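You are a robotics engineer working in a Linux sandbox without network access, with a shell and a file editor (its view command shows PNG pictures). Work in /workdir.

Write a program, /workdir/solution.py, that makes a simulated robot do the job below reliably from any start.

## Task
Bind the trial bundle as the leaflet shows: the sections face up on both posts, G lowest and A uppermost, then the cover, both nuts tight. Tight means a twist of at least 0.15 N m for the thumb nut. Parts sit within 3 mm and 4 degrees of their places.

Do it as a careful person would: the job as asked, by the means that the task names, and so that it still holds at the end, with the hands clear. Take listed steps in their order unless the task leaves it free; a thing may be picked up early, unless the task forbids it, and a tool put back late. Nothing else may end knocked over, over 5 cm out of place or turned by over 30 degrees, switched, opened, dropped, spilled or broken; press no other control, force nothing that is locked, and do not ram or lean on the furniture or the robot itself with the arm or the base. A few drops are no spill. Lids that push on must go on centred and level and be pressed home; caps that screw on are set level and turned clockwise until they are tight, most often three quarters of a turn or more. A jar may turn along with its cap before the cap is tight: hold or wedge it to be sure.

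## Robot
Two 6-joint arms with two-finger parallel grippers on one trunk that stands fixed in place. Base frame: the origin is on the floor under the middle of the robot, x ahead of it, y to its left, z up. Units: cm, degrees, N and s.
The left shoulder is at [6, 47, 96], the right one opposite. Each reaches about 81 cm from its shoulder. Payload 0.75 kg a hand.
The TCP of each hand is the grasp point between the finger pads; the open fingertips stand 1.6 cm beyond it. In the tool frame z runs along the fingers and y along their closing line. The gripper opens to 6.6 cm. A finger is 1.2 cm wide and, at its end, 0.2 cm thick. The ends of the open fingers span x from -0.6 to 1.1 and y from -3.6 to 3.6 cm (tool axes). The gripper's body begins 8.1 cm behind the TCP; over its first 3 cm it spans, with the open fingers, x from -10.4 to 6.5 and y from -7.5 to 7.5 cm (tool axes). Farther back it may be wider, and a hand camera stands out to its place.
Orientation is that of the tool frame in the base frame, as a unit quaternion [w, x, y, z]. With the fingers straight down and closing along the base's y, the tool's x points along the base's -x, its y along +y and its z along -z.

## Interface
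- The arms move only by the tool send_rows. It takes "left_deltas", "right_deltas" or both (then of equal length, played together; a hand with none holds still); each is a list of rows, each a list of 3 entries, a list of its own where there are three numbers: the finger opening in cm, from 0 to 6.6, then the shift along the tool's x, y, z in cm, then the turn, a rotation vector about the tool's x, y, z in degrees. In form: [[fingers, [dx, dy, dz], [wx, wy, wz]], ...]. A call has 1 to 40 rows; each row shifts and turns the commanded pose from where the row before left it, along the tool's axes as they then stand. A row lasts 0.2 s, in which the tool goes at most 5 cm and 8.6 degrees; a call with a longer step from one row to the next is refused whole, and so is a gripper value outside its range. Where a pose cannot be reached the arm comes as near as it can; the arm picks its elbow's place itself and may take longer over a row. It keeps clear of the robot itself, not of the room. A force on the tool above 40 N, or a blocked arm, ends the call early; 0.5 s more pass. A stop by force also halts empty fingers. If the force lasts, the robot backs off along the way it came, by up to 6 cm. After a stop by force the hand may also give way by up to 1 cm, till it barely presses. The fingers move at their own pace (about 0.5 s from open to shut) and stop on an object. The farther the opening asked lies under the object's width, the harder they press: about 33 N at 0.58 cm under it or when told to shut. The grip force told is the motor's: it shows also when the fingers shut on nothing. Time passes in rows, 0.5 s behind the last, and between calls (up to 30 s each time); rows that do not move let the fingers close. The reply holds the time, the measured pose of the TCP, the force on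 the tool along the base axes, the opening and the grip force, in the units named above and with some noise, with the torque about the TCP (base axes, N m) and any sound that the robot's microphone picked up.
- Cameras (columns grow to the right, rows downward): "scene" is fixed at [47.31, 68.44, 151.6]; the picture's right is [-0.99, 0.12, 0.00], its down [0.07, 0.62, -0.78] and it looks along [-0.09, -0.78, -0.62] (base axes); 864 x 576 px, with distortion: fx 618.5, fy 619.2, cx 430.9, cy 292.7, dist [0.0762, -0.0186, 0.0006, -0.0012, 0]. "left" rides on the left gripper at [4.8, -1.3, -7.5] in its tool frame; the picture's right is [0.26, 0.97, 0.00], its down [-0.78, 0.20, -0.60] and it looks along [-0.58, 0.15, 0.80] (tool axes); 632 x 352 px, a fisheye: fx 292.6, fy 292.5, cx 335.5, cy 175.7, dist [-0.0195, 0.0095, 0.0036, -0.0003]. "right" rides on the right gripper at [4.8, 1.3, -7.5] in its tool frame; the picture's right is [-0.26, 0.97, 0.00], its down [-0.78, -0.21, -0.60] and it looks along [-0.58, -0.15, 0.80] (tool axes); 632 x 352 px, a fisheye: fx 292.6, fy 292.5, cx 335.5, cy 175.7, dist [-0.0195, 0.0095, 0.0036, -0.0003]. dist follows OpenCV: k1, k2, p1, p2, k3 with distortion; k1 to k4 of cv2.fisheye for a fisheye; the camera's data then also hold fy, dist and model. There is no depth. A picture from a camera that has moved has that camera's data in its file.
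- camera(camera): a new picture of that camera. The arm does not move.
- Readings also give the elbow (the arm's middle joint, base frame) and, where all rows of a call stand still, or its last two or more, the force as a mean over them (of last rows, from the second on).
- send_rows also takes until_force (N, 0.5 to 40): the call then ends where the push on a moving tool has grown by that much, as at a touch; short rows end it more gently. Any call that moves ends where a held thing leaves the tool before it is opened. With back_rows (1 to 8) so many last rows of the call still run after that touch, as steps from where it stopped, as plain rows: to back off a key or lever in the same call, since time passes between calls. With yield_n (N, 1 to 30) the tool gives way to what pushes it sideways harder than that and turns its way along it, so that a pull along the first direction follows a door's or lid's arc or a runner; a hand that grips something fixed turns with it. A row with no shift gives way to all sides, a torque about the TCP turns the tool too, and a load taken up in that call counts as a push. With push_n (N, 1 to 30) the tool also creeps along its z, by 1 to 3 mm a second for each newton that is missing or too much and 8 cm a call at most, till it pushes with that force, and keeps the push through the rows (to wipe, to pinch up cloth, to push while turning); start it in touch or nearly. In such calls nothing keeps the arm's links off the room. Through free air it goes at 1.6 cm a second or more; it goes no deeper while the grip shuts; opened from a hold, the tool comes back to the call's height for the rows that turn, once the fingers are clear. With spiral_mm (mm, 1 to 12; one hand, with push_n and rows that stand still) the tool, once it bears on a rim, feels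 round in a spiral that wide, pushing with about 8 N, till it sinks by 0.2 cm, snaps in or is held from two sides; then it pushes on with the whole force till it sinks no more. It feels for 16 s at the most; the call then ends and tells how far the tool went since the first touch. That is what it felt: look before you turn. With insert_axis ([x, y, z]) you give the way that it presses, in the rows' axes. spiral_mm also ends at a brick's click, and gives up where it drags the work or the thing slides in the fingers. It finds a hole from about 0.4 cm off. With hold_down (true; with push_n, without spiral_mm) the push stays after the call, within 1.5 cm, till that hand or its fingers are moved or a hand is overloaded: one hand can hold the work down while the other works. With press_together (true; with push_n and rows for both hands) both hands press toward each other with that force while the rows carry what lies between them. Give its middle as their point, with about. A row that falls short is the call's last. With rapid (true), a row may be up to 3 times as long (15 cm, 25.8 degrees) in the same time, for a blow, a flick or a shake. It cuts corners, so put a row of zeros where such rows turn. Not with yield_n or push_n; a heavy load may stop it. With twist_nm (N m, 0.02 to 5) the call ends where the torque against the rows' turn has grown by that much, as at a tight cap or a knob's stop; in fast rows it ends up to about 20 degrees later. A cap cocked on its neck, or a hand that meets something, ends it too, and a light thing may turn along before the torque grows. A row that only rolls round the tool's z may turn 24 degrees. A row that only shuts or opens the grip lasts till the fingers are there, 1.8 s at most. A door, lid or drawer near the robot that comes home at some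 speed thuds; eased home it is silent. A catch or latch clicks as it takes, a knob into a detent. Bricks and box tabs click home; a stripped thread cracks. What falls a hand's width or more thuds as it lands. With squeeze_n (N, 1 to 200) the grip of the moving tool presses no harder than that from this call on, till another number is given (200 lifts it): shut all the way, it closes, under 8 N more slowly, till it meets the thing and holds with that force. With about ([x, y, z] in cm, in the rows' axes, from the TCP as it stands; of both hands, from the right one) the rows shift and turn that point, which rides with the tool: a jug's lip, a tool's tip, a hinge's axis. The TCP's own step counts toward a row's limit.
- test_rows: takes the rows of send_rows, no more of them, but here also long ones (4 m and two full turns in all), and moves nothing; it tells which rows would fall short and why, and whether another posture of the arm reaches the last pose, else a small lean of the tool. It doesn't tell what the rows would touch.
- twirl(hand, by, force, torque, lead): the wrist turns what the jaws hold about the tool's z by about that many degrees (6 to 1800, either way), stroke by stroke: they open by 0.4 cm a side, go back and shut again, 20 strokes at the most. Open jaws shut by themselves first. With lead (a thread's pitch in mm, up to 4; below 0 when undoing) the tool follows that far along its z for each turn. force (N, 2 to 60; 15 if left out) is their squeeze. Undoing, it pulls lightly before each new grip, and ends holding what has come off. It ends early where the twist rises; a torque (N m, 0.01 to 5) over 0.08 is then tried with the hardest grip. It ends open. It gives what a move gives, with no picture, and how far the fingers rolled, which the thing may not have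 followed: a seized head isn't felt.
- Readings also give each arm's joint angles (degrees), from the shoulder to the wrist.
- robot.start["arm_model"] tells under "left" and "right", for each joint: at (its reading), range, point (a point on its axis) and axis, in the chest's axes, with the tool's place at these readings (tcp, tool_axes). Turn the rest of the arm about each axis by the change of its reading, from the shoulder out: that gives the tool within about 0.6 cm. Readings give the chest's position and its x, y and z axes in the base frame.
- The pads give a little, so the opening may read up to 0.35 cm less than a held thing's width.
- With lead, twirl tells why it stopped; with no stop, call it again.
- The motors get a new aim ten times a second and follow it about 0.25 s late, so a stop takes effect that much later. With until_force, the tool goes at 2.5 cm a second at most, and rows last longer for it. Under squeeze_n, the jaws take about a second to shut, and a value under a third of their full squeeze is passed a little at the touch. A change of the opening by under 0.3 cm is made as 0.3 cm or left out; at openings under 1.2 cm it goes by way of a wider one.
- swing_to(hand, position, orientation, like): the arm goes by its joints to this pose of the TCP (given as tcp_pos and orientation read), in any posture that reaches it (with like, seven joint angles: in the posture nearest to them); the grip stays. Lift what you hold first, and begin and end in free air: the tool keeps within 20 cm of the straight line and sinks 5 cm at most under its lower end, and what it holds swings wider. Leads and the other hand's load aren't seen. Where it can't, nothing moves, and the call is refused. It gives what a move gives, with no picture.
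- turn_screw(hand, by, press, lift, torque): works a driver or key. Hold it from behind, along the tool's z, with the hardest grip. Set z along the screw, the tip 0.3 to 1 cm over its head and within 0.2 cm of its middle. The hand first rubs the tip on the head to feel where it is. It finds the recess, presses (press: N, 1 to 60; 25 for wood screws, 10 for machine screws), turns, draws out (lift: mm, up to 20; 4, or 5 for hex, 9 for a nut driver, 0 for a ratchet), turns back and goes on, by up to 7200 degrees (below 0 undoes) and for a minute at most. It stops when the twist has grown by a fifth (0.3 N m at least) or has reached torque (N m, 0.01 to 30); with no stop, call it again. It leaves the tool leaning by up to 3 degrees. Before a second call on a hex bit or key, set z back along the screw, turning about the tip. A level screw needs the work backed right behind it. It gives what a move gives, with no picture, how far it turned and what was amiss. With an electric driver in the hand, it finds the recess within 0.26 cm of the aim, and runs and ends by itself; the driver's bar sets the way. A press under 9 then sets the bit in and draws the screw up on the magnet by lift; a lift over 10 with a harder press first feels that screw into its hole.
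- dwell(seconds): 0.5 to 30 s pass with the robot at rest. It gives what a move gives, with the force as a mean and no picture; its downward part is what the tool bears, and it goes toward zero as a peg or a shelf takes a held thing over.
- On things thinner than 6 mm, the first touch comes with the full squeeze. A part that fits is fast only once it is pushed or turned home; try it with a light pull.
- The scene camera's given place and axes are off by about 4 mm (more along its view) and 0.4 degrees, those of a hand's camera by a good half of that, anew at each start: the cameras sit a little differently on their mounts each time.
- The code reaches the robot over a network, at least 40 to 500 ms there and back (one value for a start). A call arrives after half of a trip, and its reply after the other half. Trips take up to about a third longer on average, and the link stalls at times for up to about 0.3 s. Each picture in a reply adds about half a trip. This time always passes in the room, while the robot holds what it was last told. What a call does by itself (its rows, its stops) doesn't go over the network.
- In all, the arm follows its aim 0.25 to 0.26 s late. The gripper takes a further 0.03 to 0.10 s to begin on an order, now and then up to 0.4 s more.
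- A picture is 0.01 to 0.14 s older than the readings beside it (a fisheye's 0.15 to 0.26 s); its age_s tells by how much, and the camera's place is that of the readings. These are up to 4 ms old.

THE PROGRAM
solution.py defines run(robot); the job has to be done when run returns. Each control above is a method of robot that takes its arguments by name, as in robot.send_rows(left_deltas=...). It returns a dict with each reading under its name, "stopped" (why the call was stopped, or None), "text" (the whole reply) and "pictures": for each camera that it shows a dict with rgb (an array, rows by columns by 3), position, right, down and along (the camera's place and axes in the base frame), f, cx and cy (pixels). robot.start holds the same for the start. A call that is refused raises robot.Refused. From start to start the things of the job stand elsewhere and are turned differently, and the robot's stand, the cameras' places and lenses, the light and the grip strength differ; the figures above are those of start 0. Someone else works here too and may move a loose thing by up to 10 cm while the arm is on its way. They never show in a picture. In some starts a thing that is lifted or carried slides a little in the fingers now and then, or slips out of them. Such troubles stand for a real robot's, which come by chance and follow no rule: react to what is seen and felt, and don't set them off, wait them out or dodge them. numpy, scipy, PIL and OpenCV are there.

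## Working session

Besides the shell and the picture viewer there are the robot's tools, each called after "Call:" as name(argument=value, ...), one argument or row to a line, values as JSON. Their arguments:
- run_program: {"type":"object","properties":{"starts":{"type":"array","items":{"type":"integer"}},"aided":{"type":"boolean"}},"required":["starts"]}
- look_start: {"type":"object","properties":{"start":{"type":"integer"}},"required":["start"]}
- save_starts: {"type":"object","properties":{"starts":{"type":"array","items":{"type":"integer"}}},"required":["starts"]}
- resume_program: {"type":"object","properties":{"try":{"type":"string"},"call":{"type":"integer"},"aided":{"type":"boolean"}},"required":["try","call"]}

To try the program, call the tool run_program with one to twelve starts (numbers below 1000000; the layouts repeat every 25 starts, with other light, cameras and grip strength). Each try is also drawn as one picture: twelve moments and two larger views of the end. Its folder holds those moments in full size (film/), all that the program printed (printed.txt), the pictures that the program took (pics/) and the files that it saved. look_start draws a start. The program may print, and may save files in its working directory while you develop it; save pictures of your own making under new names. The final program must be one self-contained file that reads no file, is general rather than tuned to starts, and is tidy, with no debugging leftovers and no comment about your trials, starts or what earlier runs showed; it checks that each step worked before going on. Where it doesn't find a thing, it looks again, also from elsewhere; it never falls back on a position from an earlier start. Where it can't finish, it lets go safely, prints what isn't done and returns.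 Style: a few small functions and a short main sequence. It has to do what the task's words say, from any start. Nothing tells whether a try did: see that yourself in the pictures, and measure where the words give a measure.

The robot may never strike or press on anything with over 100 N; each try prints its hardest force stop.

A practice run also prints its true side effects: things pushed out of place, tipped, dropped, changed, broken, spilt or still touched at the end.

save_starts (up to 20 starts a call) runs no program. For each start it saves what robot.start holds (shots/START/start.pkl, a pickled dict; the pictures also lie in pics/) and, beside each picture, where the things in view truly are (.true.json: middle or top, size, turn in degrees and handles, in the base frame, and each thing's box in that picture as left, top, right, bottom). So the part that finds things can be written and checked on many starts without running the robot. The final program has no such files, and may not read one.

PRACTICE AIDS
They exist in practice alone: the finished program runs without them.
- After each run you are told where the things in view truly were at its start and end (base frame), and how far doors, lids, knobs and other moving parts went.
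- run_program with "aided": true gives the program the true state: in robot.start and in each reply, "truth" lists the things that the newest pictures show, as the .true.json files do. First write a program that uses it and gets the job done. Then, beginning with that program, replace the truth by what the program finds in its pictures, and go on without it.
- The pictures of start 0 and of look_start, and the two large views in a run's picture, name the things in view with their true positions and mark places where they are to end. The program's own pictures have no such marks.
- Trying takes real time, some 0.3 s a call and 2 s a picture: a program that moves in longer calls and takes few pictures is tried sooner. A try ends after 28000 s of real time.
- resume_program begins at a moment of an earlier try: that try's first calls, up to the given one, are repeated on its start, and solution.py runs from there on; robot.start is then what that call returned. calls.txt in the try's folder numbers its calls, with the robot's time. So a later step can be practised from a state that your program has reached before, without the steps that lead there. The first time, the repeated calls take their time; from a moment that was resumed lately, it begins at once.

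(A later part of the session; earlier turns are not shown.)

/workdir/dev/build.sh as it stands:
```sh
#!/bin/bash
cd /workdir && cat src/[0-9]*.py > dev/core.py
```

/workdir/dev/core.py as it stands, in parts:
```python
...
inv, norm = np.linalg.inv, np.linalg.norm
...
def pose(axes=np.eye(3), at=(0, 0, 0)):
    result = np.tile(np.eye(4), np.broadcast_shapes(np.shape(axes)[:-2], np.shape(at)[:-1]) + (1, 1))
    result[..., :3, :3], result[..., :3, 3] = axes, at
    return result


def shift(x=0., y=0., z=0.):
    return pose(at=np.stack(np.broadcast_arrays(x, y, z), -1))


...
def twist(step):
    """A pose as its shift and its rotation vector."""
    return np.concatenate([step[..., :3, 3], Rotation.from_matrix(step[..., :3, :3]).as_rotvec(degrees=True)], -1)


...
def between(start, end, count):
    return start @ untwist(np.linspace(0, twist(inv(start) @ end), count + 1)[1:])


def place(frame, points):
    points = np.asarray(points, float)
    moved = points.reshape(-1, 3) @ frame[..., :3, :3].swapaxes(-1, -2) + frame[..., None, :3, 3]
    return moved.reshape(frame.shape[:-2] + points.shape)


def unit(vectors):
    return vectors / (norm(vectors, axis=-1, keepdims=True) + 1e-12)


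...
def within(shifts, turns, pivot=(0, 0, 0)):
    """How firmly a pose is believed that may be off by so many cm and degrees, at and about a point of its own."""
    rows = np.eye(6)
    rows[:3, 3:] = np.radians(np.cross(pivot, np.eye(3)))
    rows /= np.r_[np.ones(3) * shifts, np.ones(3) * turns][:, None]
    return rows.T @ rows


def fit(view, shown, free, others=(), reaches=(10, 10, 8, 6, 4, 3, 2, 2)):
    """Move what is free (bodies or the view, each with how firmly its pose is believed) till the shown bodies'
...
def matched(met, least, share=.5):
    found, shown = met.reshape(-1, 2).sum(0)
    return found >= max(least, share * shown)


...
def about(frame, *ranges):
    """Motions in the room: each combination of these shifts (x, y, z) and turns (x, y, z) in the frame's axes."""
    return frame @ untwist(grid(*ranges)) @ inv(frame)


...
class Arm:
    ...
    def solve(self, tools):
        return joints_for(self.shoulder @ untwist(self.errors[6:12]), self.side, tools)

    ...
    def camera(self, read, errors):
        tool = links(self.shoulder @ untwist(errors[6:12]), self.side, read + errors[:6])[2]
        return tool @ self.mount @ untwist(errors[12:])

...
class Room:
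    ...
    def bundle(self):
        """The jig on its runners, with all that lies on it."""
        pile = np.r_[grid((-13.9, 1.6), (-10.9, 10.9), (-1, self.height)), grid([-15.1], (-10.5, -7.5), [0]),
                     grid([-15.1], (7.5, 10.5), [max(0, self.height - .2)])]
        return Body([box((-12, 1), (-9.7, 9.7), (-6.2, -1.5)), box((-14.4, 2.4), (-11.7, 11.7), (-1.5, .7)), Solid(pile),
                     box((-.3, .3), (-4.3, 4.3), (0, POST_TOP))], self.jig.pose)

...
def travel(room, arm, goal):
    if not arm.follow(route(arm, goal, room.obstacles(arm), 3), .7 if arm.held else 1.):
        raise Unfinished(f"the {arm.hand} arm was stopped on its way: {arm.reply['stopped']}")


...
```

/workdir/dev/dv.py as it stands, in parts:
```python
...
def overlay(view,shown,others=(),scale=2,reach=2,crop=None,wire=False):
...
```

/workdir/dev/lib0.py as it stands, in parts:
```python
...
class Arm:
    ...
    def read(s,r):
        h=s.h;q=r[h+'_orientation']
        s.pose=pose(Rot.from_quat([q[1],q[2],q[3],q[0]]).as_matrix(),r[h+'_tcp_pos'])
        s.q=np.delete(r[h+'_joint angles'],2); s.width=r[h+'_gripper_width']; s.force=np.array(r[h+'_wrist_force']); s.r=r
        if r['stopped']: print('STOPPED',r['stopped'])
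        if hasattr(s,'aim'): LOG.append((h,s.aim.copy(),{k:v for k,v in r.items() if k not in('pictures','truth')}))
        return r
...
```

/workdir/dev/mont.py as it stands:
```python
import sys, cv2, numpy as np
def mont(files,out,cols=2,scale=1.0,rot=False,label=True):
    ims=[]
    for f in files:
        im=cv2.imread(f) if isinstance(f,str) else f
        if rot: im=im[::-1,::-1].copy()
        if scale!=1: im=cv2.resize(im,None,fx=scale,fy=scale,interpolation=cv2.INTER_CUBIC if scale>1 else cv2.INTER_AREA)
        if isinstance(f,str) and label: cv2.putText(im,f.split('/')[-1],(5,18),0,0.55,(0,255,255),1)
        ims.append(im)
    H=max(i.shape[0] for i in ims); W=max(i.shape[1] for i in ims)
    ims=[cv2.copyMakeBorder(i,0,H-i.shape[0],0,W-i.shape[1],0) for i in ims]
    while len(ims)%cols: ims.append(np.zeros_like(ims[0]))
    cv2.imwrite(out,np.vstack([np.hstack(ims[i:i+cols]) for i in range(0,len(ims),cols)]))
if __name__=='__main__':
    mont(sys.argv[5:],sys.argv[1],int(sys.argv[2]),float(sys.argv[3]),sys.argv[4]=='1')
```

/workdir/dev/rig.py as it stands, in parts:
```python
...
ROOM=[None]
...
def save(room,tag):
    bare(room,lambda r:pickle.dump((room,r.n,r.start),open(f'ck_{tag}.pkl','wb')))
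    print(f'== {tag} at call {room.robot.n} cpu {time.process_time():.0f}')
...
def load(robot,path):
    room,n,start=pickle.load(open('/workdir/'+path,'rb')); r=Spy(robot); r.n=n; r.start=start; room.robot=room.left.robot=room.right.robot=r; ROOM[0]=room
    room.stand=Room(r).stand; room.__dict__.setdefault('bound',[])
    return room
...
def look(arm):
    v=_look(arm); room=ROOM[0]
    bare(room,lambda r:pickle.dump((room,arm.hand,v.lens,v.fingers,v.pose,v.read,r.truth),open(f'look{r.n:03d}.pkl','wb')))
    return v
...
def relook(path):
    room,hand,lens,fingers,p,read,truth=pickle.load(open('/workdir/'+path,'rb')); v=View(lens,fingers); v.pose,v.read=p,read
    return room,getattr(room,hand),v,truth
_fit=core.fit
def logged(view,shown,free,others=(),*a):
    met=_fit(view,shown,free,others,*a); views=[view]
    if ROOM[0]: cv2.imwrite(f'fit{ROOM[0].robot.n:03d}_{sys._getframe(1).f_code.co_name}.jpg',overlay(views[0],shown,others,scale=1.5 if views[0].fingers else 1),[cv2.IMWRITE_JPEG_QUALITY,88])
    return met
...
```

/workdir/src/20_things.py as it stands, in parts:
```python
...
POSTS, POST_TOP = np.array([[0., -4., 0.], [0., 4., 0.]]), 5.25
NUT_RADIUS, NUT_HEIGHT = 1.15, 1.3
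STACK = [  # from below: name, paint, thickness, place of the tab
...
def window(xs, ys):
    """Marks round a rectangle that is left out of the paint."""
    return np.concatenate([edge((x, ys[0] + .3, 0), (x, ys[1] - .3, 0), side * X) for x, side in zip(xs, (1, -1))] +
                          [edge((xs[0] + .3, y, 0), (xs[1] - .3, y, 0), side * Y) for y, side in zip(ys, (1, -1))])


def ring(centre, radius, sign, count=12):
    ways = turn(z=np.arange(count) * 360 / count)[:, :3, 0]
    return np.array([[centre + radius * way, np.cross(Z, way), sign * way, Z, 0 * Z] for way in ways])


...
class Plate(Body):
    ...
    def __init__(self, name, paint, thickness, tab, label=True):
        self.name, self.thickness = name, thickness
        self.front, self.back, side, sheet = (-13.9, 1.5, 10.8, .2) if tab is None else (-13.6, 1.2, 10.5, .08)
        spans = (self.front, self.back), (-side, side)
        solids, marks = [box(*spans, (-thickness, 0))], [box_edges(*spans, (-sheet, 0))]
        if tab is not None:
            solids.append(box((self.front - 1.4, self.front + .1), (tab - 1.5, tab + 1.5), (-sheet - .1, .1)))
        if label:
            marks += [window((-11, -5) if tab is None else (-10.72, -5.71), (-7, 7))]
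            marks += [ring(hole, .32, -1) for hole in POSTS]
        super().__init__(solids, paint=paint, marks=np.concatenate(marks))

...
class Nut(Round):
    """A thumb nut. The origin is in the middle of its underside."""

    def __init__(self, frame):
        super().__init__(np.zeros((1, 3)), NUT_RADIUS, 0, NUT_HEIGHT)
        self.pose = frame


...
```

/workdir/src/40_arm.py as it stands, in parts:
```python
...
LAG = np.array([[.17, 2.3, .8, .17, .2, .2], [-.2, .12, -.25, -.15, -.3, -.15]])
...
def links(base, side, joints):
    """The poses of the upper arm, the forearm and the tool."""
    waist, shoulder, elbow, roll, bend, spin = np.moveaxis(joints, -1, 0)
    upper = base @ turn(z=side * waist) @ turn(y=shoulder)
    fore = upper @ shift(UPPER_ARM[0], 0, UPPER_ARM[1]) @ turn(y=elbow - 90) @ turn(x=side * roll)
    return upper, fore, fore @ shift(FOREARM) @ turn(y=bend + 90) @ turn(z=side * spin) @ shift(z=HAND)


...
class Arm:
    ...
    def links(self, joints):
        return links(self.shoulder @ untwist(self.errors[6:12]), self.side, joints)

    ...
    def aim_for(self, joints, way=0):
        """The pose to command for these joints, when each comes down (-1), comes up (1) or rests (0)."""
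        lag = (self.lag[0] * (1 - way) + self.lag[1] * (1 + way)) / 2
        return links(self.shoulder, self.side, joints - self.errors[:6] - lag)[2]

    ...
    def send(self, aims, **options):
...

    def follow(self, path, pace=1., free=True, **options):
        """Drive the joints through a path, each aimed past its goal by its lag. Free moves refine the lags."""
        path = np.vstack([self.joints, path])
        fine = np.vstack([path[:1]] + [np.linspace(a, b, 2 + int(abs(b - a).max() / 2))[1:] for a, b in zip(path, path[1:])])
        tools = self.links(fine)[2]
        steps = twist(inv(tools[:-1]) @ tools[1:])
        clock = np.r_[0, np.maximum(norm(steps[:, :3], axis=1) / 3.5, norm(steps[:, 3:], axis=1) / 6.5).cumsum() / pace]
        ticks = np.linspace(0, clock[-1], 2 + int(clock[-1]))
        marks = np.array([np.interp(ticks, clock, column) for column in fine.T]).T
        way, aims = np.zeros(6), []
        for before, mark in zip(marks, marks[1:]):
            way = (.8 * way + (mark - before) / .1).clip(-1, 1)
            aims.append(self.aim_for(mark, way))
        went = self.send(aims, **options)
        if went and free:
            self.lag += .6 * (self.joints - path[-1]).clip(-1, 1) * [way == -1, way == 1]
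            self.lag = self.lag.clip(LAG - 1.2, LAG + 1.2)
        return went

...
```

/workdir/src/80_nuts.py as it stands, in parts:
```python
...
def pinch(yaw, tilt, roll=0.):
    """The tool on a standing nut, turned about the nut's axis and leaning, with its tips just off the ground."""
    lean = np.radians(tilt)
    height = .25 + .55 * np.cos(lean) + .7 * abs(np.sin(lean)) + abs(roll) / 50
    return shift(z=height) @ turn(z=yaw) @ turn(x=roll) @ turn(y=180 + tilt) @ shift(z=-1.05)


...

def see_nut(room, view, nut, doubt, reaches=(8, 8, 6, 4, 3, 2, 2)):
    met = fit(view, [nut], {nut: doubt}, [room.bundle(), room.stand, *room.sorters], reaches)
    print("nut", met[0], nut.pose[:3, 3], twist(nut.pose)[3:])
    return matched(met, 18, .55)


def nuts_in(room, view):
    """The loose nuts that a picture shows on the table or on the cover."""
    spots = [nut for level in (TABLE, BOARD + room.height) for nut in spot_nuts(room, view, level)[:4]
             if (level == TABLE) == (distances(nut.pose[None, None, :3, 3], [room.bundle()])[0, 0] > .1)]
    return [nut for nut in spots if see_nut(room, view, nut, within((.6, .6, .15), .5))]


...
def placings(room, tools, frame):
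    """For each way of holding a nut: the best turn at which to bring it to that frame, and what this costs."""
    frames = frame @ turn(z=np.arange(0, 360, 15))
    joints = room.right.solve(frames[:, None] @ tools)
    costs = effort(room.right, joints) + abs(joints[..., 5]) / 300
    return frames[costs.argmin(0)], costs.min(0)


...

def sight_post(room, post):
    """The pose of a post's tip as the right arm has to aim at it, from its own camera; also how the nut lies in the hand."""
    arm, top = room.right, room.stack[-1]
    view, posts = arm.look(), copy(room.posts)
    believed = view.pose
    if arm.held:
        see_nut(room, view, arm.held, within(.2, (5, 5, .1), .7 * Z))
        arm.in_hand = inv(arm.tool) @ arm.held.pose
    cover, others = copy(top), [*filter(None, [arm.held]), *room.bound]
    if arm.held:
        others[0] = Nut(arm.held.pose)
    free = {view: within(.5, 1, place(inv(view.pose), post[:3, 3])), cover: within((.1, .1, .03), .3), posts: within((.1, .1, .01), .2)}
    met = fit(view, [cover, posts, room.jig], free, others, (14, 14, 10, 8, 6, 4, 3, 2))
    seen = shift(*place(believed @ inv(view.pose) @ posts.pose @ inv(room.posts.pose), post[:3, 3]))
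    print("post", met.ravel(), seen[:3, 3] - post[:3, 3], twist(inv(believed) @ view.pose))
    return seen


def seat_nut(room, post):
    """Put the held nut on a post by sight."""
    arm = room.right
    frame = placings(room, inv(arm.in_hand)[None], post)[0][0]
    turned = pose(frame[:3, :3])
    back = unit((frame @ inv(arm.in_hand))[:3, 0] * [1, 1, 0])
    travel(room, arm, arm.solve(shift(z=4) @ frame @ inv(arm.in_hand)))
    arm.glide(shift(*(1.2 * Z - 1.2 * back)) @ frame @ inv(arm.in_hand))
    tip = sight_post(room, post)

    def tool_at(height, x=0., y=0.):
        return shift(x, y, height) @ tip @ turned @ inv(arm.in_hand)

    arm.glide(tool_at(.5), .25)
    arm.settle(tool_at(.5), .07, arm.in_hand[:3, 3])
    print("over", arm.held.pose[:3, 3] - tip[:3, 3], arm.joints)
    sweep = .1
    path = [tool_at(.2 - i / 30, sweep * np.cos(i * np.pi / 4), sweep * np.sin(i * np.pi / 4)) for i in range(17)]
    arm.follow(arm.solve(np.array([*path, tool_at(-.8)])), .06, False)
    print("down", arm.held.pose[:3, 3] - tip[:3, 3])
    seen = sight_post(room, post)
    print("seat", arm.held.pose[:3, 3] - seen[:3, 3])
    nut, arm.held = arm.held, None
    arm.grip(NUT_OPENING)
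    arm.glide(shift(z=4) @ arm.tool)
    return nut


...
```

Call:
resume_program(
  try="runs/015_start2",
  call=427,
  aided=true,
)

```text
start 2: the program ran to its end; ended at 1160 s after 221 calls; force stops 0; side effects: none; picture: runs/020_start2/film.png
truly, at the start (base frame, cm): costs section middle [45.7, 8.5, 83.5], turned -164.0 degrees; exhibits section middle [41.9, -36.2, 83.5], turned -11.0 degrees; letters section middle [42.6, 19.1, 83.5], turned -164.0 degrees; reports section middle [39.7, -47.0, 83.5], turned -11.0 degrees; statements section middle [47.2, 3.2, 83.5], turned -164.0 degrees; orders section middle [40.8, -41.6, 83.5], turned -11.0 degrees; pleadings section middle [44.2, 13.8, 83.5], turned -164.0 degrees; front cover middle [38.6, -52.4, 83.1], turned -11.0 degrees; thumb nut middle [40.4, -6.1, 74.6], turned -70.0 degrees; thumb nut middle [40.5, -21.3, 74.6], turned -74.0 degrees; back board middle [53.5, -20.0, 82.7], turned -90.0 degrees; paper sorter middle [44.9, 11.2, 76.5], turned -74.0 degrees; paper sorter middle [40.3, -44.3, 76.5], turned -101.0 degrees
truly, at the end (base frame, cm): 
0.   -0.03  0.14 -0.08]
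467 stroke 155 [ 0.01  0.01 -0.05] [-0.12 -0.07  0.53] 1.3 [-20.1, -10.7, 4.3] 0.03 T[58.8, -23.4][84.0, 86.9] y128 t89
474 stroke 310 [-0.09 -0.08 -0.14] [-0.04  0.18 -0.13] 0.38 [-12.8, -7.1, -0.1] 0.07 T[59.9, -26.6][83.9, 86.9] y147 t90
485 stroke 465 [ 0.04 -0.02  0.15] [ 0.01  0.16 -0.11] 0.38 [-8.3, -4.9, 0.6] 0.02 T[60.9, -27.3][83.9, 86.9] y125 t90
493 stroke 620 [ 0.   -0.02  0.02] [-0.05  0.26 -0.2 ] 0.38 [-13.1, -6.9, -0.1] 0.07 T[61.1, -27.4][83.9, 86.9] y123 t90
504 stroke 775 [-0.03 -0.08  0.08] [0.05 0.11 0.06] 0.38 [-12.5, -6.9, 3.1] 0.11 T[61.0, -27.4][83.9, 86.9] y123 t90
514 stroke 930 [-0.01  0.04 -0.09] [0.05 0.09 0.03] 0.38 [-12.8, -7.6, 0.4] 0.09 T[61.0, -27.4][83.9, 86.9] y123 t90
521 stroke 1085 [ 0.07  0.   -0.15] [-0.01  0.16 -0.14] 0.38 [-13.9, -7.5, 0.2] 0.07 
528 stroke 1240 [ 0.03 -0.1  -0.09] [-0.08  0.22 -0.14] 0.38 [-11.2, -5.6, 0.7] 0.08 
537 stroke 1395 [0.02 0.02 0.15] [0.07 0.07 0.15] 0.38 [-13.3, -8.0, 0.0] 0.06 
544 stroke 1550 [ 0.02 -0.07  0.05] [0.01 0.12 0.  ] 0.38 [-13.3, -6.9, 0.3] 0.07 
551 stroke 1705 [-0.1   0.05 -0.1 ] [-0.04  0.17 -0.09] 0.38 [-11.5, -5.1, -0.4] 0.1 
558 stroke 1860 [-0.02 -0.1  -0.13] [-0.04  0.17 -0.03] 0.38 [-11.8, -6.5, 0.4] 0.04 
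565 stroke 2015 [-0.05  0.   -0.13] [ 0.06  0.03 -0.01] 0.38 [-11.0, -6.0, -0.4] 0.05 
573 stroke 2170 [0.04 0.08 0.01] [ 0.11 -0.04  0.14] 0.38 [-10.6, -8.1, 0.8] 0.09 
581 stroke 2325 [0.02 0.06 0.1 ] [0.09 0.01 0.19] 0.37 [-12.3, -7.4, -0.8] 0.08 
588 stroke 2480 [-0.03 -0.02 -0.06] [0.04 0.07 0.01] 0.38 [-13.3, -7.9, 0.5] 0.09 
595 stroke 2635 [ 0.07 -0.02  0.  ] [-0.03  0.14  0.04] 0.38 [-12.5, -8.2, 0.7] 0.09 
602 stroke 2790 [0.06 0.06 0.06] [-0.12  0.25 -0.12] 0.37 [-10.7, -5.9, 0.0] 0.09 
609 stroke 2945 [0.02 0.02 0.03] [-0.03  0.16 -0.08] 0.38 [-12.5, -7.2, 0.7] 0.09 
616 stroke 3100 [-0.   -0.02  0.15] [-0.02  0.13  0.09] 0.38 [-13.9, -7.8, 0.0] 0.09 
623 stroke 3255 [ 0.02 -0.07 -0.1 ] [-0.04  0.12 -0.07] 0.38 [-12.8, -7.0, -0.3] 0.09 
630 stroke 3410 [ 0.03 -0.08 -0.16] [-0.02  0.11 -0.11] 0.38 [-12.4, -7.4, 0.2] 0.09 
637 stroke 3565 [-0.03 -0.04 -0.01] [-0.04  0.1   0.03] 0.38 [-11.2, -7.0, 0.4] 0.08 
646 stroke 3720 [ 0.03 -0.04  0.1 ] [-0.02  0.1   0.09] 0.38 [-12.3, -6.1, 1.4] 0.1 
Traceback (most recent call last):
  File "solution.py", line 11, in run
    tools,reached=screw_down(room,nut,post); print(arm.reply['stopped']); save(room,'tight')
    ^^^^^^^^^^^^^
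TypeError: cannot unpack non-iterable NoneType object
```

```bash
cd /workdir; head -24 runs/020_start2/printed.txt | cut -c1-250; ls runs/020_start2/*.jpg | head -30
```

```text
432 nut [36 47] [ 40.18 -20.36  73.99] [-0.  0.  0.] 
432 nut [36 47] [ 40.18 -20.33  74.  ] [ 0. -0. -0.] 
432 nut [41 47] [40.08 -5.29 73.99] [ 0.   -0.01 -0.  ] 
432 pinch [340.83 -14.77   0.  ] 1.666359 0.40668760325763736 [ 42.96  31.67 108.63 -23.13  34.89  80.68]
436 nut [38 47] [ 40.18 -20.37  73.94] [-0. -0. -0.] T[40.5, -21.3][74.0, 75.3] y-74 t0
436 nut [37 47] [ 40.16 -20.35  73.97] [-0. -0. -0.] T[40.5, -21.3][74.0, 75.3] y-74 t0
436 nut [39 47] [ 40.17 -20.36  73.96] [-0.01 -0.    0.  ] T[40.5, -21.3][74.0, 75.3] y-74 t0
436 nut [ 1 11] [ 46.77 -28.17  74.01] [ 0. -0. -0.] T[40.5, -21.3][74.0, 75.3] y-74 t0
439 nut [33 47] [ 40.2  -20.41  73.88] [-0.   -0.01 -0.  ] T[40.5, -21.3][74.0, 75.3] y-74 t0
441 grip 2.17 [-0.12 -0.04  0.08  0.06 -0.16  0.16]
443 nut [28 34] [ 40.25 -20.42  73.89] [-0.72  0.35  0.03] T[40.6, -21.3][74.0, 75.3] y-74 t0
True
== picked at call 444 cpu 3
448 nut [20 34] [ 60.48 -22.71  86.52] [-1.53 -0.25 44.78] T[60.8, -23.6][86.7, 88.0] y-29 t1
448 post [70 83 38 38  0  0] [-0.12  0.11  0.03] [-0.13  0.02  0.07 -0.12 -0.19 -0.14]
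453 over [-0.12  0.01  0.38] [21.77 40.15 65.29  3.92 60.32 -5.19] T[59.5, -24.1][86.0, 87.4] y-29 t2
454 down [ 0.41  0.   -0.32] T[59.9, -24.1][85.2, 86.9] y-33 t8
456 nut [12 25] [ 59.62 -23.15  85.09] [ 0.05 -0.51 44.81] T[59.9, -24.1][85.1, 87.0] y-41 t11
456 post [44 65  0  0  0  0] [-0.09  0.19  0.02] [-0.17  0.01  0.03 -0.13 -0.18 -0.2 ]
456 seat [ 0.35 -0.09 -0.38] T[59.9, -24.1][85.1, 87.0] y-41 t11
== seated at call 458 cpu 4
458 strokes -16 [460 305]
462 post [100 123  26  38  38  47] [-0.16  0.05  0.09] [-0.17 -0.1   0.   -0.03  0.14 -0.08]
467 stroke 155 [ 0.01  0.01 -0.05] [-0.12 -0.07  0.53] 1.3 [-20.1, -10.7, 4.3] 0.03 T[58.8, -23.4][84.0, 86.9] y128 t89
runs/020_start2/fit432_see_nut.jpg
runs/020_start2/fit436_see_nut.jpg
runs/020_start2/fit439_see_nut.jpg
runs/020_start2/fit443_see_nut.jpg
runs/020_start2/fit448_see_nut.jpg
runs/020_start2/fit448_sight_post.jpg
runs/020_start2/fit456_see_nut.jpg
runs/020_start2/fit456_sight_post.jpg
runs/020_start2/fit462_sight_post.jpg
```

```bash
cd /workdir; awk '/^#44[89]|^#45[0-6]/{p=1} /^#457/{p=0} p' runs/020_start2/replies.txt | grep -E "^#|right_tcp_pos|right_joint|right_wrist" | cut -c1-110; cat > dev/n6.py <<'EOF'
from rig import *
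for f in ('448','456'):
    room,arm,v,truth=relook(f'runs/020_start2/look{f}.pkl'); print(arm.lag, arm.joints, arm.errors[:6])
    print(arm.solve(shift(z=-1)@arm.tool)-arm.joints, arm.solve(shift(x=1)@arm.tool)-arm.joints)
EOF
cd dev; python n6.py; cd ..; python dev/mont.py view/m.png 2 1 0 runs/020_start2/fit{443_see_nut,448_see_nut,448_sight_post,456_see_nut}.jpg
```

```text
#448 look<look<sight_post camera {'camera': 'right'}
#449 send<follow<glide send_rows {'right_deltas': 2}
right_tcp_pos: [59.55, -24.39, 87.71]
right_wrist_force: [12.0, 5.2, -0.6]
right_joint angles: [20.9, 40.3, 0.0, 65.4, 6.9, 59.2, -3.1]
#450 send<follow<glide send_rows {'right_deltas': 1}
right_tcp_pos: [59.44, -24.43, 88.04]
right_wrist_force: [-0.6, 0.4, -4.4]
right_joint angles: [20.8, 40.1, 0.0, 65.2, 7.2, 59.9, -3.3]
#451 send<follow<glide send_rows {'right_deltas': 1}
right_tcp_pos: [59.71, -24.33, 88.43]
right_wrist_force: [12.6, 4.3, -0.9]
right_joint angles: [20.8, 39.8, 0.0, 65.1, 7.2, 59.3, -3.3]
#452 send<follow<glide send_rows {'right_deltas': 1}
right_tcp_pos: [59.4, -24.4, 88.06]
right_wrist_force: [4.7, 1.8, 1.0]
right_joint angles: [20.8, 39.8, 0.0, 65.7, 7.3, 59.4, -3.8]
#453 send<follow<glide send_rows {'right_deltas': 1}
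right_tcp_pos: [59.45, -24.37, 88.11]
right_wrist_force: [-11.2, -5.0, -0.7]
right_joint angles: [20.8, 40.0, 0.0, 65.2, 7.3, 59.8, -3.8]
#454 send<follow<seat_nut send_rows {'right_deltas': 11}
right_tcp_pos: [59.96, -24.41, 87.41]
right_wrist_force: [6.7, 2.0, 7.5]
right_joint angles: [20.5, 40.7, 0.0, 65.4, 7.5, 57.8, -4.0]
#455 look<look<sight_post dwell {'seconds': 0.5}
right_tcp_pos: [59.98, -24.41, 87.35]
right_wrist_force: [6.6, 3.5, 7.3]
right_joint angles: [20.6, 40.7, 0.0, 65.6, 7.5, 57.6, -3.9]
#456 look<look<sight_post camera {'camera': 'right'}
[[ 0.18  2.32  1.21  0.05  0.3   0.21]
 [-0.23  0.07  0.05 -0.13 -0.5   0.26]] [22.28 42.68 59.38  1.91 63.13 -3.61] [ 1.01  0.24 -0.08 -3.48  0.7  -1.26]
[ 0.    0.55  0.94  0.03 -1.49 -0.06] [-0.4   2.37 -4.39  0.08  2.03 -0.35]
[[ 0.25  2.65  1.26  0.17 -0.09  0.45]
 [-0.23  0.11  0.49 -0.39 -0.39 -0.14]] [21.57 40.95 65.52  3.99 58.24 -5.17] [ 1.01  0.24 -0.08 -3.48  0.7  -1.26]
[ 0.    0.68  0.75  0.06 -1.42 -0.12] [-0.39  2.12 -3.92  0.04  1.82 -0.29]
```

View /workdir/view/m.png

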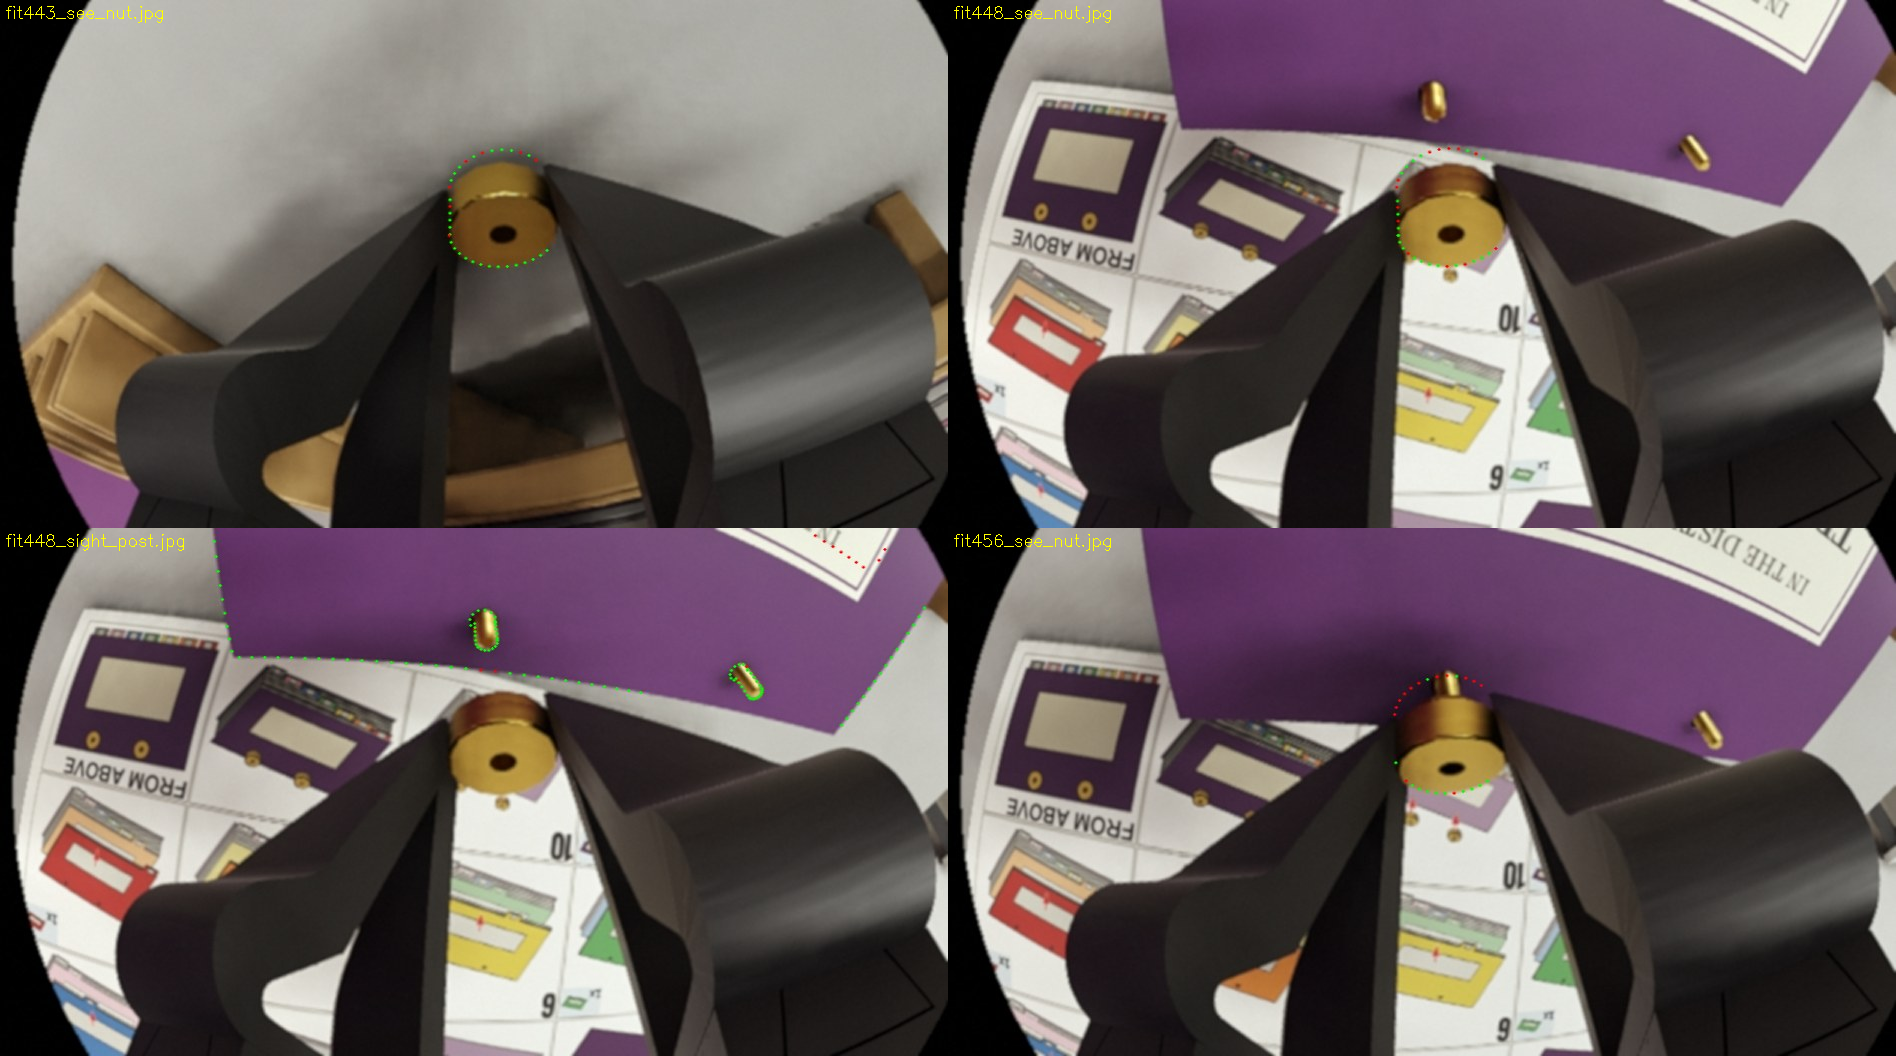

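```bash
cd /workdir; ls runs/020_start2/pics/*_right.png | sed -n 6,12p; python - <<'EOF'
import cv2,glob,sys
sys.path.insert(0,'dev')
from mont import mont
fs=sorted(glob.glob('runs/020_start2/pics/*_right.png'))
mont([cv2.resize(cv2.imread(f)[20:230,170:520],None,fx=1.8,fy=1.8,interpolation=cv2.INTER_CUBIC) for f in fs[5:11]],'view/m.png',3)
EOF
```

```text
runs/020_start2/pics/506_right.png
runs/020_start2/pics/512_right.png
runs/020_start2/pics/517_right.png
runs/020_start2/pics/524_right.png
runs/020_start2/pics/536_right.png
runs/020_start2/pics/544_right.png
runs/020_start2/pics/556_right.png
```

View /workdir/view/m.png

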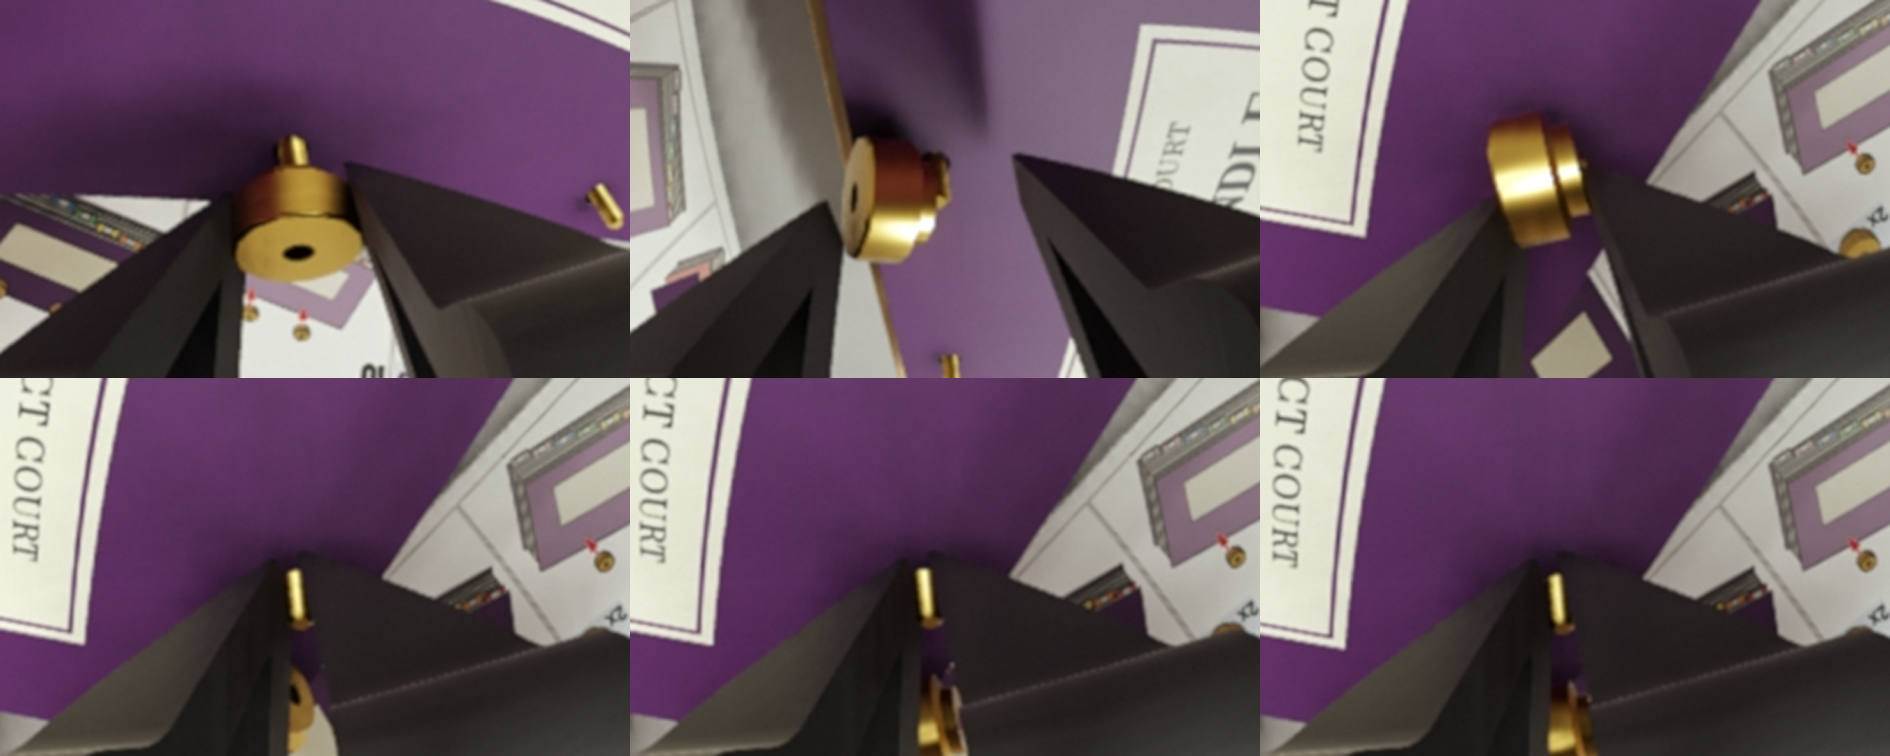

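```bash
cd /workdir
python - <<'EOF'
def sub(f,a,b):
    s=open(f).read(); assert s.count(a)==1,(f,a,s.count(a)); open(f,'w').write(s.replace(a,b))
sub('src/20_things.py','''    """A thumb nut. The origin is in the middle of its underside."""

    def __init__(self, frame):
        super().__init__(np.zeros((1, 3)), NUT_RADIUS, 0, NUT_HEIGHT)
        self.pose = frame
''','''    """A thumb nut: a disc with a dark bore, on a short hub. The origin is in the middle of the hub's underside."""

    def __init__(self, frame):
        super().__init__(np.zeros((1, 3)), NUT_RADIUS, .43, NUT_HEIGHT - .03)
        self.pose = frame

    def marks_for(self, eye):
        bore = ring(NUT_HEIGHT * Z, .25, 1)
        return np.r_[super().marks_for(eye), bore[unit(eye - bore[:, 0])[:, 2] > .3]]
''')
sub('src/20_things.py','window((-11, -5) if','window((-11, -4.4) if')
s=open('src/40_arm.py').read()
a=s.index('    def follow(self')
s=s[:a]+'''    def follow(self, path, pace=1., **options):
        """Drive the joints through a path, each aimed past its goal by its lag; tell whether nothing stopped them."""
        path = np.vstack([self.joints, path])
        fine = np.vstack([path[:1]] + [np.linspace(a, b, 2 + int(abs(b - a).max() / 2))[1:] for a, b in zip(path, path[1:])])
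        tools = self.links(fine)[2]
        steps = twist(inv(tools[:-1]) @ tools[1:])
        clock = np.r_[0, np.maximum(norm(steps[:, :3], axis=1) / 3.5, norm(steps[:, 3:], axis=1) / 6.5).cumsum() / pace]
        ticks = np.linspace(0, clock[-1], 2 + int(clock[-1]))
        marks = np.array([np.interp(ticks, clock, column) for column in fine.T]).T
        way, aims = np.zeros(6), []
        for before, mark in zip(marks, marks[1:]):
            way = (.8 * way + (mark - before) / .1).clip(-1, 1)
            aims.append(self.aim_for(mark, way))
        return self.send(aims, **options)

    def glide(self, tool, pace=.5):
        """Move the tool straight to a pose."""
        step = twist(inv(self.tool) @ tool)
        return self.follow(self.solve(between(self.tool, tool, 1 + int(norm(step[:3]) + norm(step[3:]) / 3))), pace)

    def settle(self, tool, onward=-Z, tolerance=.07, point=(0, 0, 0)):
        """Bring a point of the tool exactly to its place. At each try all joints come slowly from behind, the way
        that they turn when the tool goes on, so that their lags repeat and can be learnt."""
        goal = self.solve(tool)
        way = self.solve(shift(*onward) @ tool) - goal
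        for _ in range(5):
            self.follow([goal - np.copysign(np.maximum(.7 * abs(way), .6), way)], .4)
            self.follow([goal], .07)
            print("settle", place(self.tool, point) - place(tool, point), self.joints - goal)
            self.lag = (self.lag + .8 * (self.joints - goal) * [way < 0, way >= 0]).clip(LAG - .8, LAG + .8)
            if norm(place(self.tool, point) - place(tool, point)) < tolerance:
                break
'''
open('src/40_arm.py','w').write(s)
sub('src/80_nuts.py','height = .25 +','height = .35 +')
sub('src/80_nuts.py','within(.2, (5, 5, .1), .7 * Z)','within(.15, (6, 6, .1), .85 * Z)')
EOF
dev/build.sh; cat > dev/n7.py <<'EOF'
from rig import *
ims=[]
for f in ('432','436','439','443','448','456'):
    room,arm,v,truth=relook(f'runs/020_start2/look{f}.pkl')
    nut=Nut(arm.held.pose if arm.held else shift(40.2,-20.37,74))
    met=core._fit(v,[nut],{nut:within(.15,(6,6,.1),.85*Z) if arm.held else within((.6,.6,.3),.5)},[],(8,8,6,4,3,2,2)) if 0 else _fit(v,[nut],{nut:within(.15,(6,6,.1),.85*Z) if arm.held else within((.6,.6,.3),.5)},[],(8,8,6,4,3,2,2))
    print(f,met,nut.pose[:3,3],nut.pose[:3,2],np.sqrt(np.diag(nut.scatter)))
    ims.append(overlay(v,[nut,*([room.stack[-1]] if arm.held else [])],scale=4,crop=(place(nut.pose,Z),250)))
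mont(ims,'/workdir/view/m.png',3)
EOF
sed -i 's/^from rig import \*/from rig import *\nfrom rig import _fit/' dev/n7.py; cd dev; python n7.py
```

```text
432 [[55 55]] [ 40.17 -20.52  73.88] [ 0. -0.  1.] [0.04 0.16 0.26 0.5  0.5  0.5 ]
436 [[54 55]] [ 40.28 -20.42  73.85] [ 0. -0.  1.] [0.08 0.05 0.13 0.5  0.5  0.5 ]
439 [[50 55]] [ 40.25 -20.44  73.88] [ 0. -0.  1.] [0.07 0.04 0.08 0.49 0.49 0.5 ]
443 [[37 44]] [ 40.23 -20.42  73.94] [ 0. -0.  1.] [0.06 0.05 0.07 0.49 0.49 0.5 ]
448 [[36 44]] [ 60.52 -22.69  86.54] [ 0.02 -0.01  1.  ] [0.09 0.08 0.08 2.71 2.36 0.1 ]
456 [[18 40]] [ 59.66 -23.12  85.13] [0.06 0.04 1.  ] [0.12 0.09 0.09 3.59 3.41 0.1 ]
```

View /workdir/view/m.png

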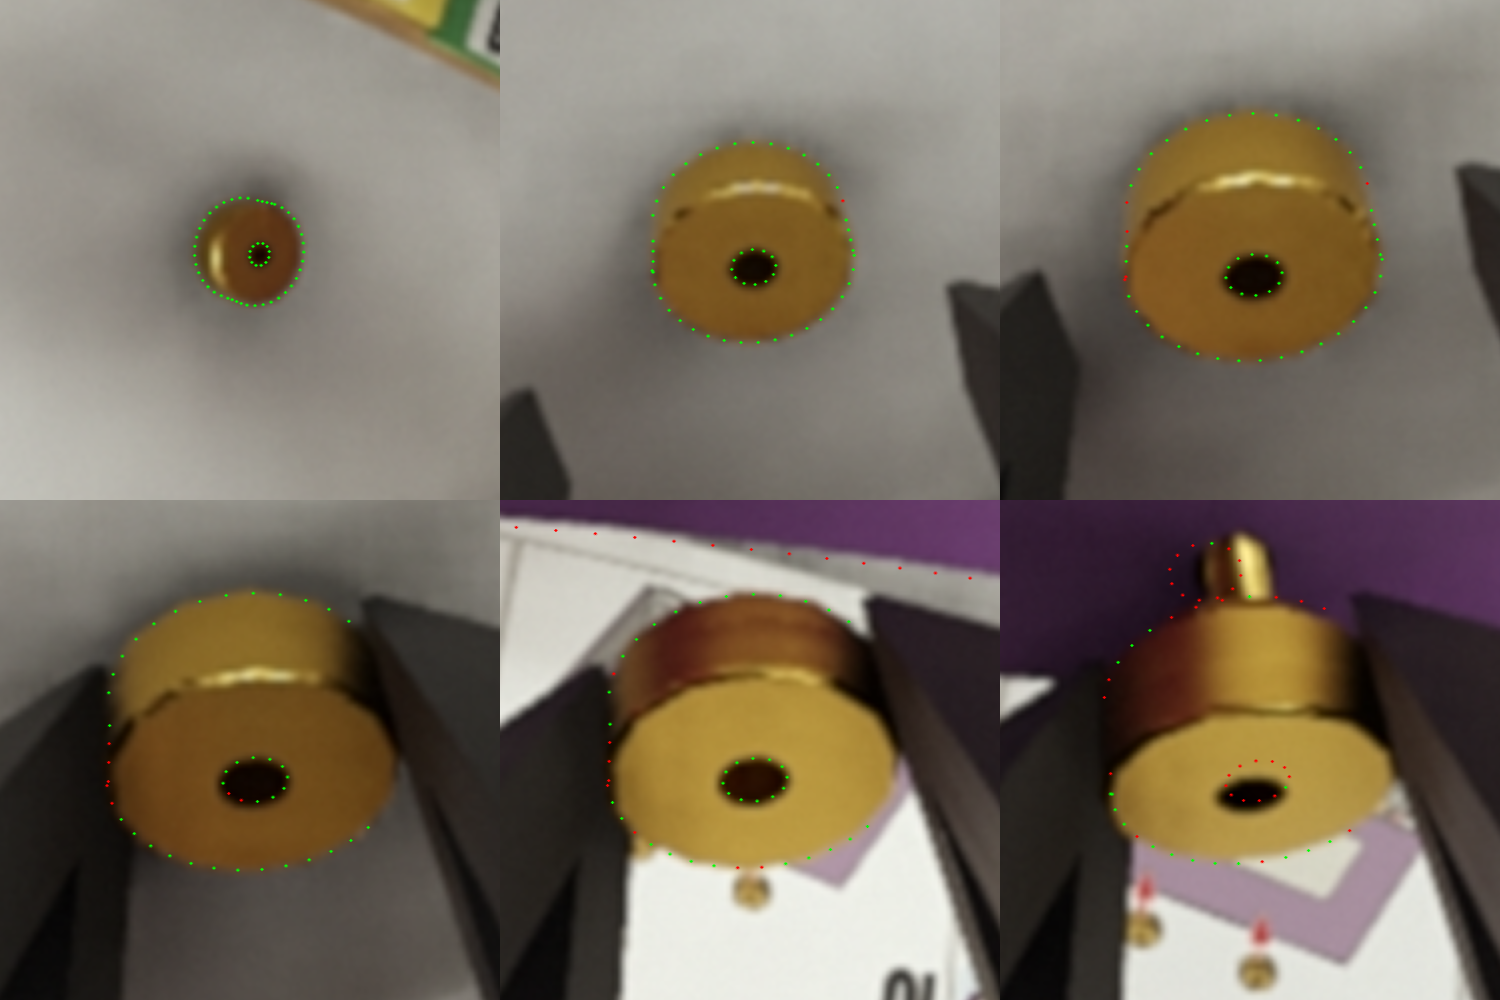

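```bash
cd /workdir; python - <<'EOF'
def sub(f,a,b):
    s=open(f).read(); assert s.count(a)==1,(f,a,s.count(a)); open(f,'w').write(s.replace(a,b))
sub('src/20_things.py','NUT_RADIUS, NUT_HEIGHT = 1.15, 1.3','NUT_RADIUS, NUT_HEIGHT = 1.135, 1.3')
s=open('src/80_nuts.py').read()
a=s.index('def see_nut'); b=s.index('def nuts_in')
s=s[:a]+'''def see_nut(room, view, nut, doubt, motions=(np.eye(4),)):
    """Fit a nut to a picture, starting after each of these motions; tell whether the best fit is good."""
    tries, screens = [Nut(motion @ nut.pose) for motion in motions], [room.bundle(), room.stand, *room.sorters]
    mets = [fit(view, [each], {each: doubt}, screens, (8, 6, 4, 3, 2, 2))[0] for each in tries]
    best = np.argmax([2 * found - shown - 1e-3 * i for i, (found, shown) in enumerate(mets)])
    print("nut", best, mets[best], tries[best].pose[:3, 3], tries[best].pose[:3, 2])
    if matched(mets[best], 18, .55):
        nut.pose = tries[best].pose
    return matched(mets[best], 18, .55)


'''+s[b:]
a=s.index('def sight_post'); b=s.index('def seat_nut')
s=s[:a]+'''def see_held_nut(room, view):
    arm, doubt = room.right, within(.15, (6, 6, .1), .85 * Z)
    slips = about(arm.tool @ shift(z=1.05), (0, -.35, .35), [0], (0, -.35, .35), [0], (0, -12, 12, -24, 24), [0])
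    if not see_nut(room, view, arm.held, doubt, slips):
        return False
    arm.in_hand = inv(arm.tool) @ arm.held.pose
    return True


def sight_post(room, view, post, others):
    """The pose of a post's tip as the right arm has to aim at it, from a picture of its own camera."""
    view, cover, posts, believed = copy(view), copy(room.stack[-1]), copy(room.posts), view.pose
    free = {view: within(.5, 1, place(inv(view.pose), post[:3, 3])), cover: within((.1, .1, .03), .3), posts: within((.1, .1, .01), .2)}
    met = fit(view, [cover, posts, room.jig], free, [*others, *room.bound], (14, 14, 10, 8, 6, 4, 3, 2))
    seen = shift(*place(believed @ inv(view.pose) @ posts.pose @ inv(room.posts.pose), post[:3, 3]))
    print("post", met.ravel(), seen[:3, 3] - post[:3, 3], twist(inv(believed) @ view.pose))
    return seen


'''+s[b:]
open('src/80_nuts.py','w').write(s)
sub('dev/rig.py',"    if ROOM[0]: cv2.imwrite(","    if ROOM[0] and sys._getframe(1).f_code.co_name!='see_nut': cv2.imwrite(")
EOF
dev/build.sh; cat > solution.py <<'EOF'
import sys; sys.path.insert(0,'/workdir/dev')
from rig import *
P=core.print
def run(robot):
    room=load(robot,'runs/020_start2/ck_picked.pkl'); arm=room.right; arm.lag=LAG.copy()
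    arm.held=Nut(arm.held.pose)
    try:
        post=room.jig.pose@shift(0,-4,POST_TOP)
        frame = placings(room, inv(arm.in_hand)[None], post)[0][0]
        turned = pose(frame[:3, :3])
        back = unit((frame @ inv(arm.in_hand))[:3, 0] * [1, 1, 0])
        travel(room, arm, arm.solve(shift(z=4) @ frame @ inv(arm.in_hand)))
        for dx,dy in (0,0),(.12,0),(0,.15),(-.2,0),(0,0):
            arm.glide(shift(*(.8 * Z - 1 * back)) @ frame @ inv(arm.in_hand))
            view=arm.look(); see_held_nut(room,view); tip=sight_post(room,view,post,[arm.held])
            arm.settle(shift(dx,dy,.3)@tip@turned@inv(arm.in_hand),point=arm.in_hand[:3,3])
            arm.glide(shift(z=-1.1)@arm.tool,.07)
            d=arm.held.pose[:3,3]-tip[:3,3]; F=arm.reply['right_wrist_force']
            view=arm.look(); see_held_nut(room,view)
            P('down',(dx,dy),d,arm.held.pose[:3,3]-tip[:3,3],F)
            if (dx,dy)==(0,0): save(room,'seated')
            arm.glide(shift(z=1.5)@arm.tool,.2)
    except Exception: traceback.print_exc(file=sys.stdout)
EOF
```

```text
(no output)
```

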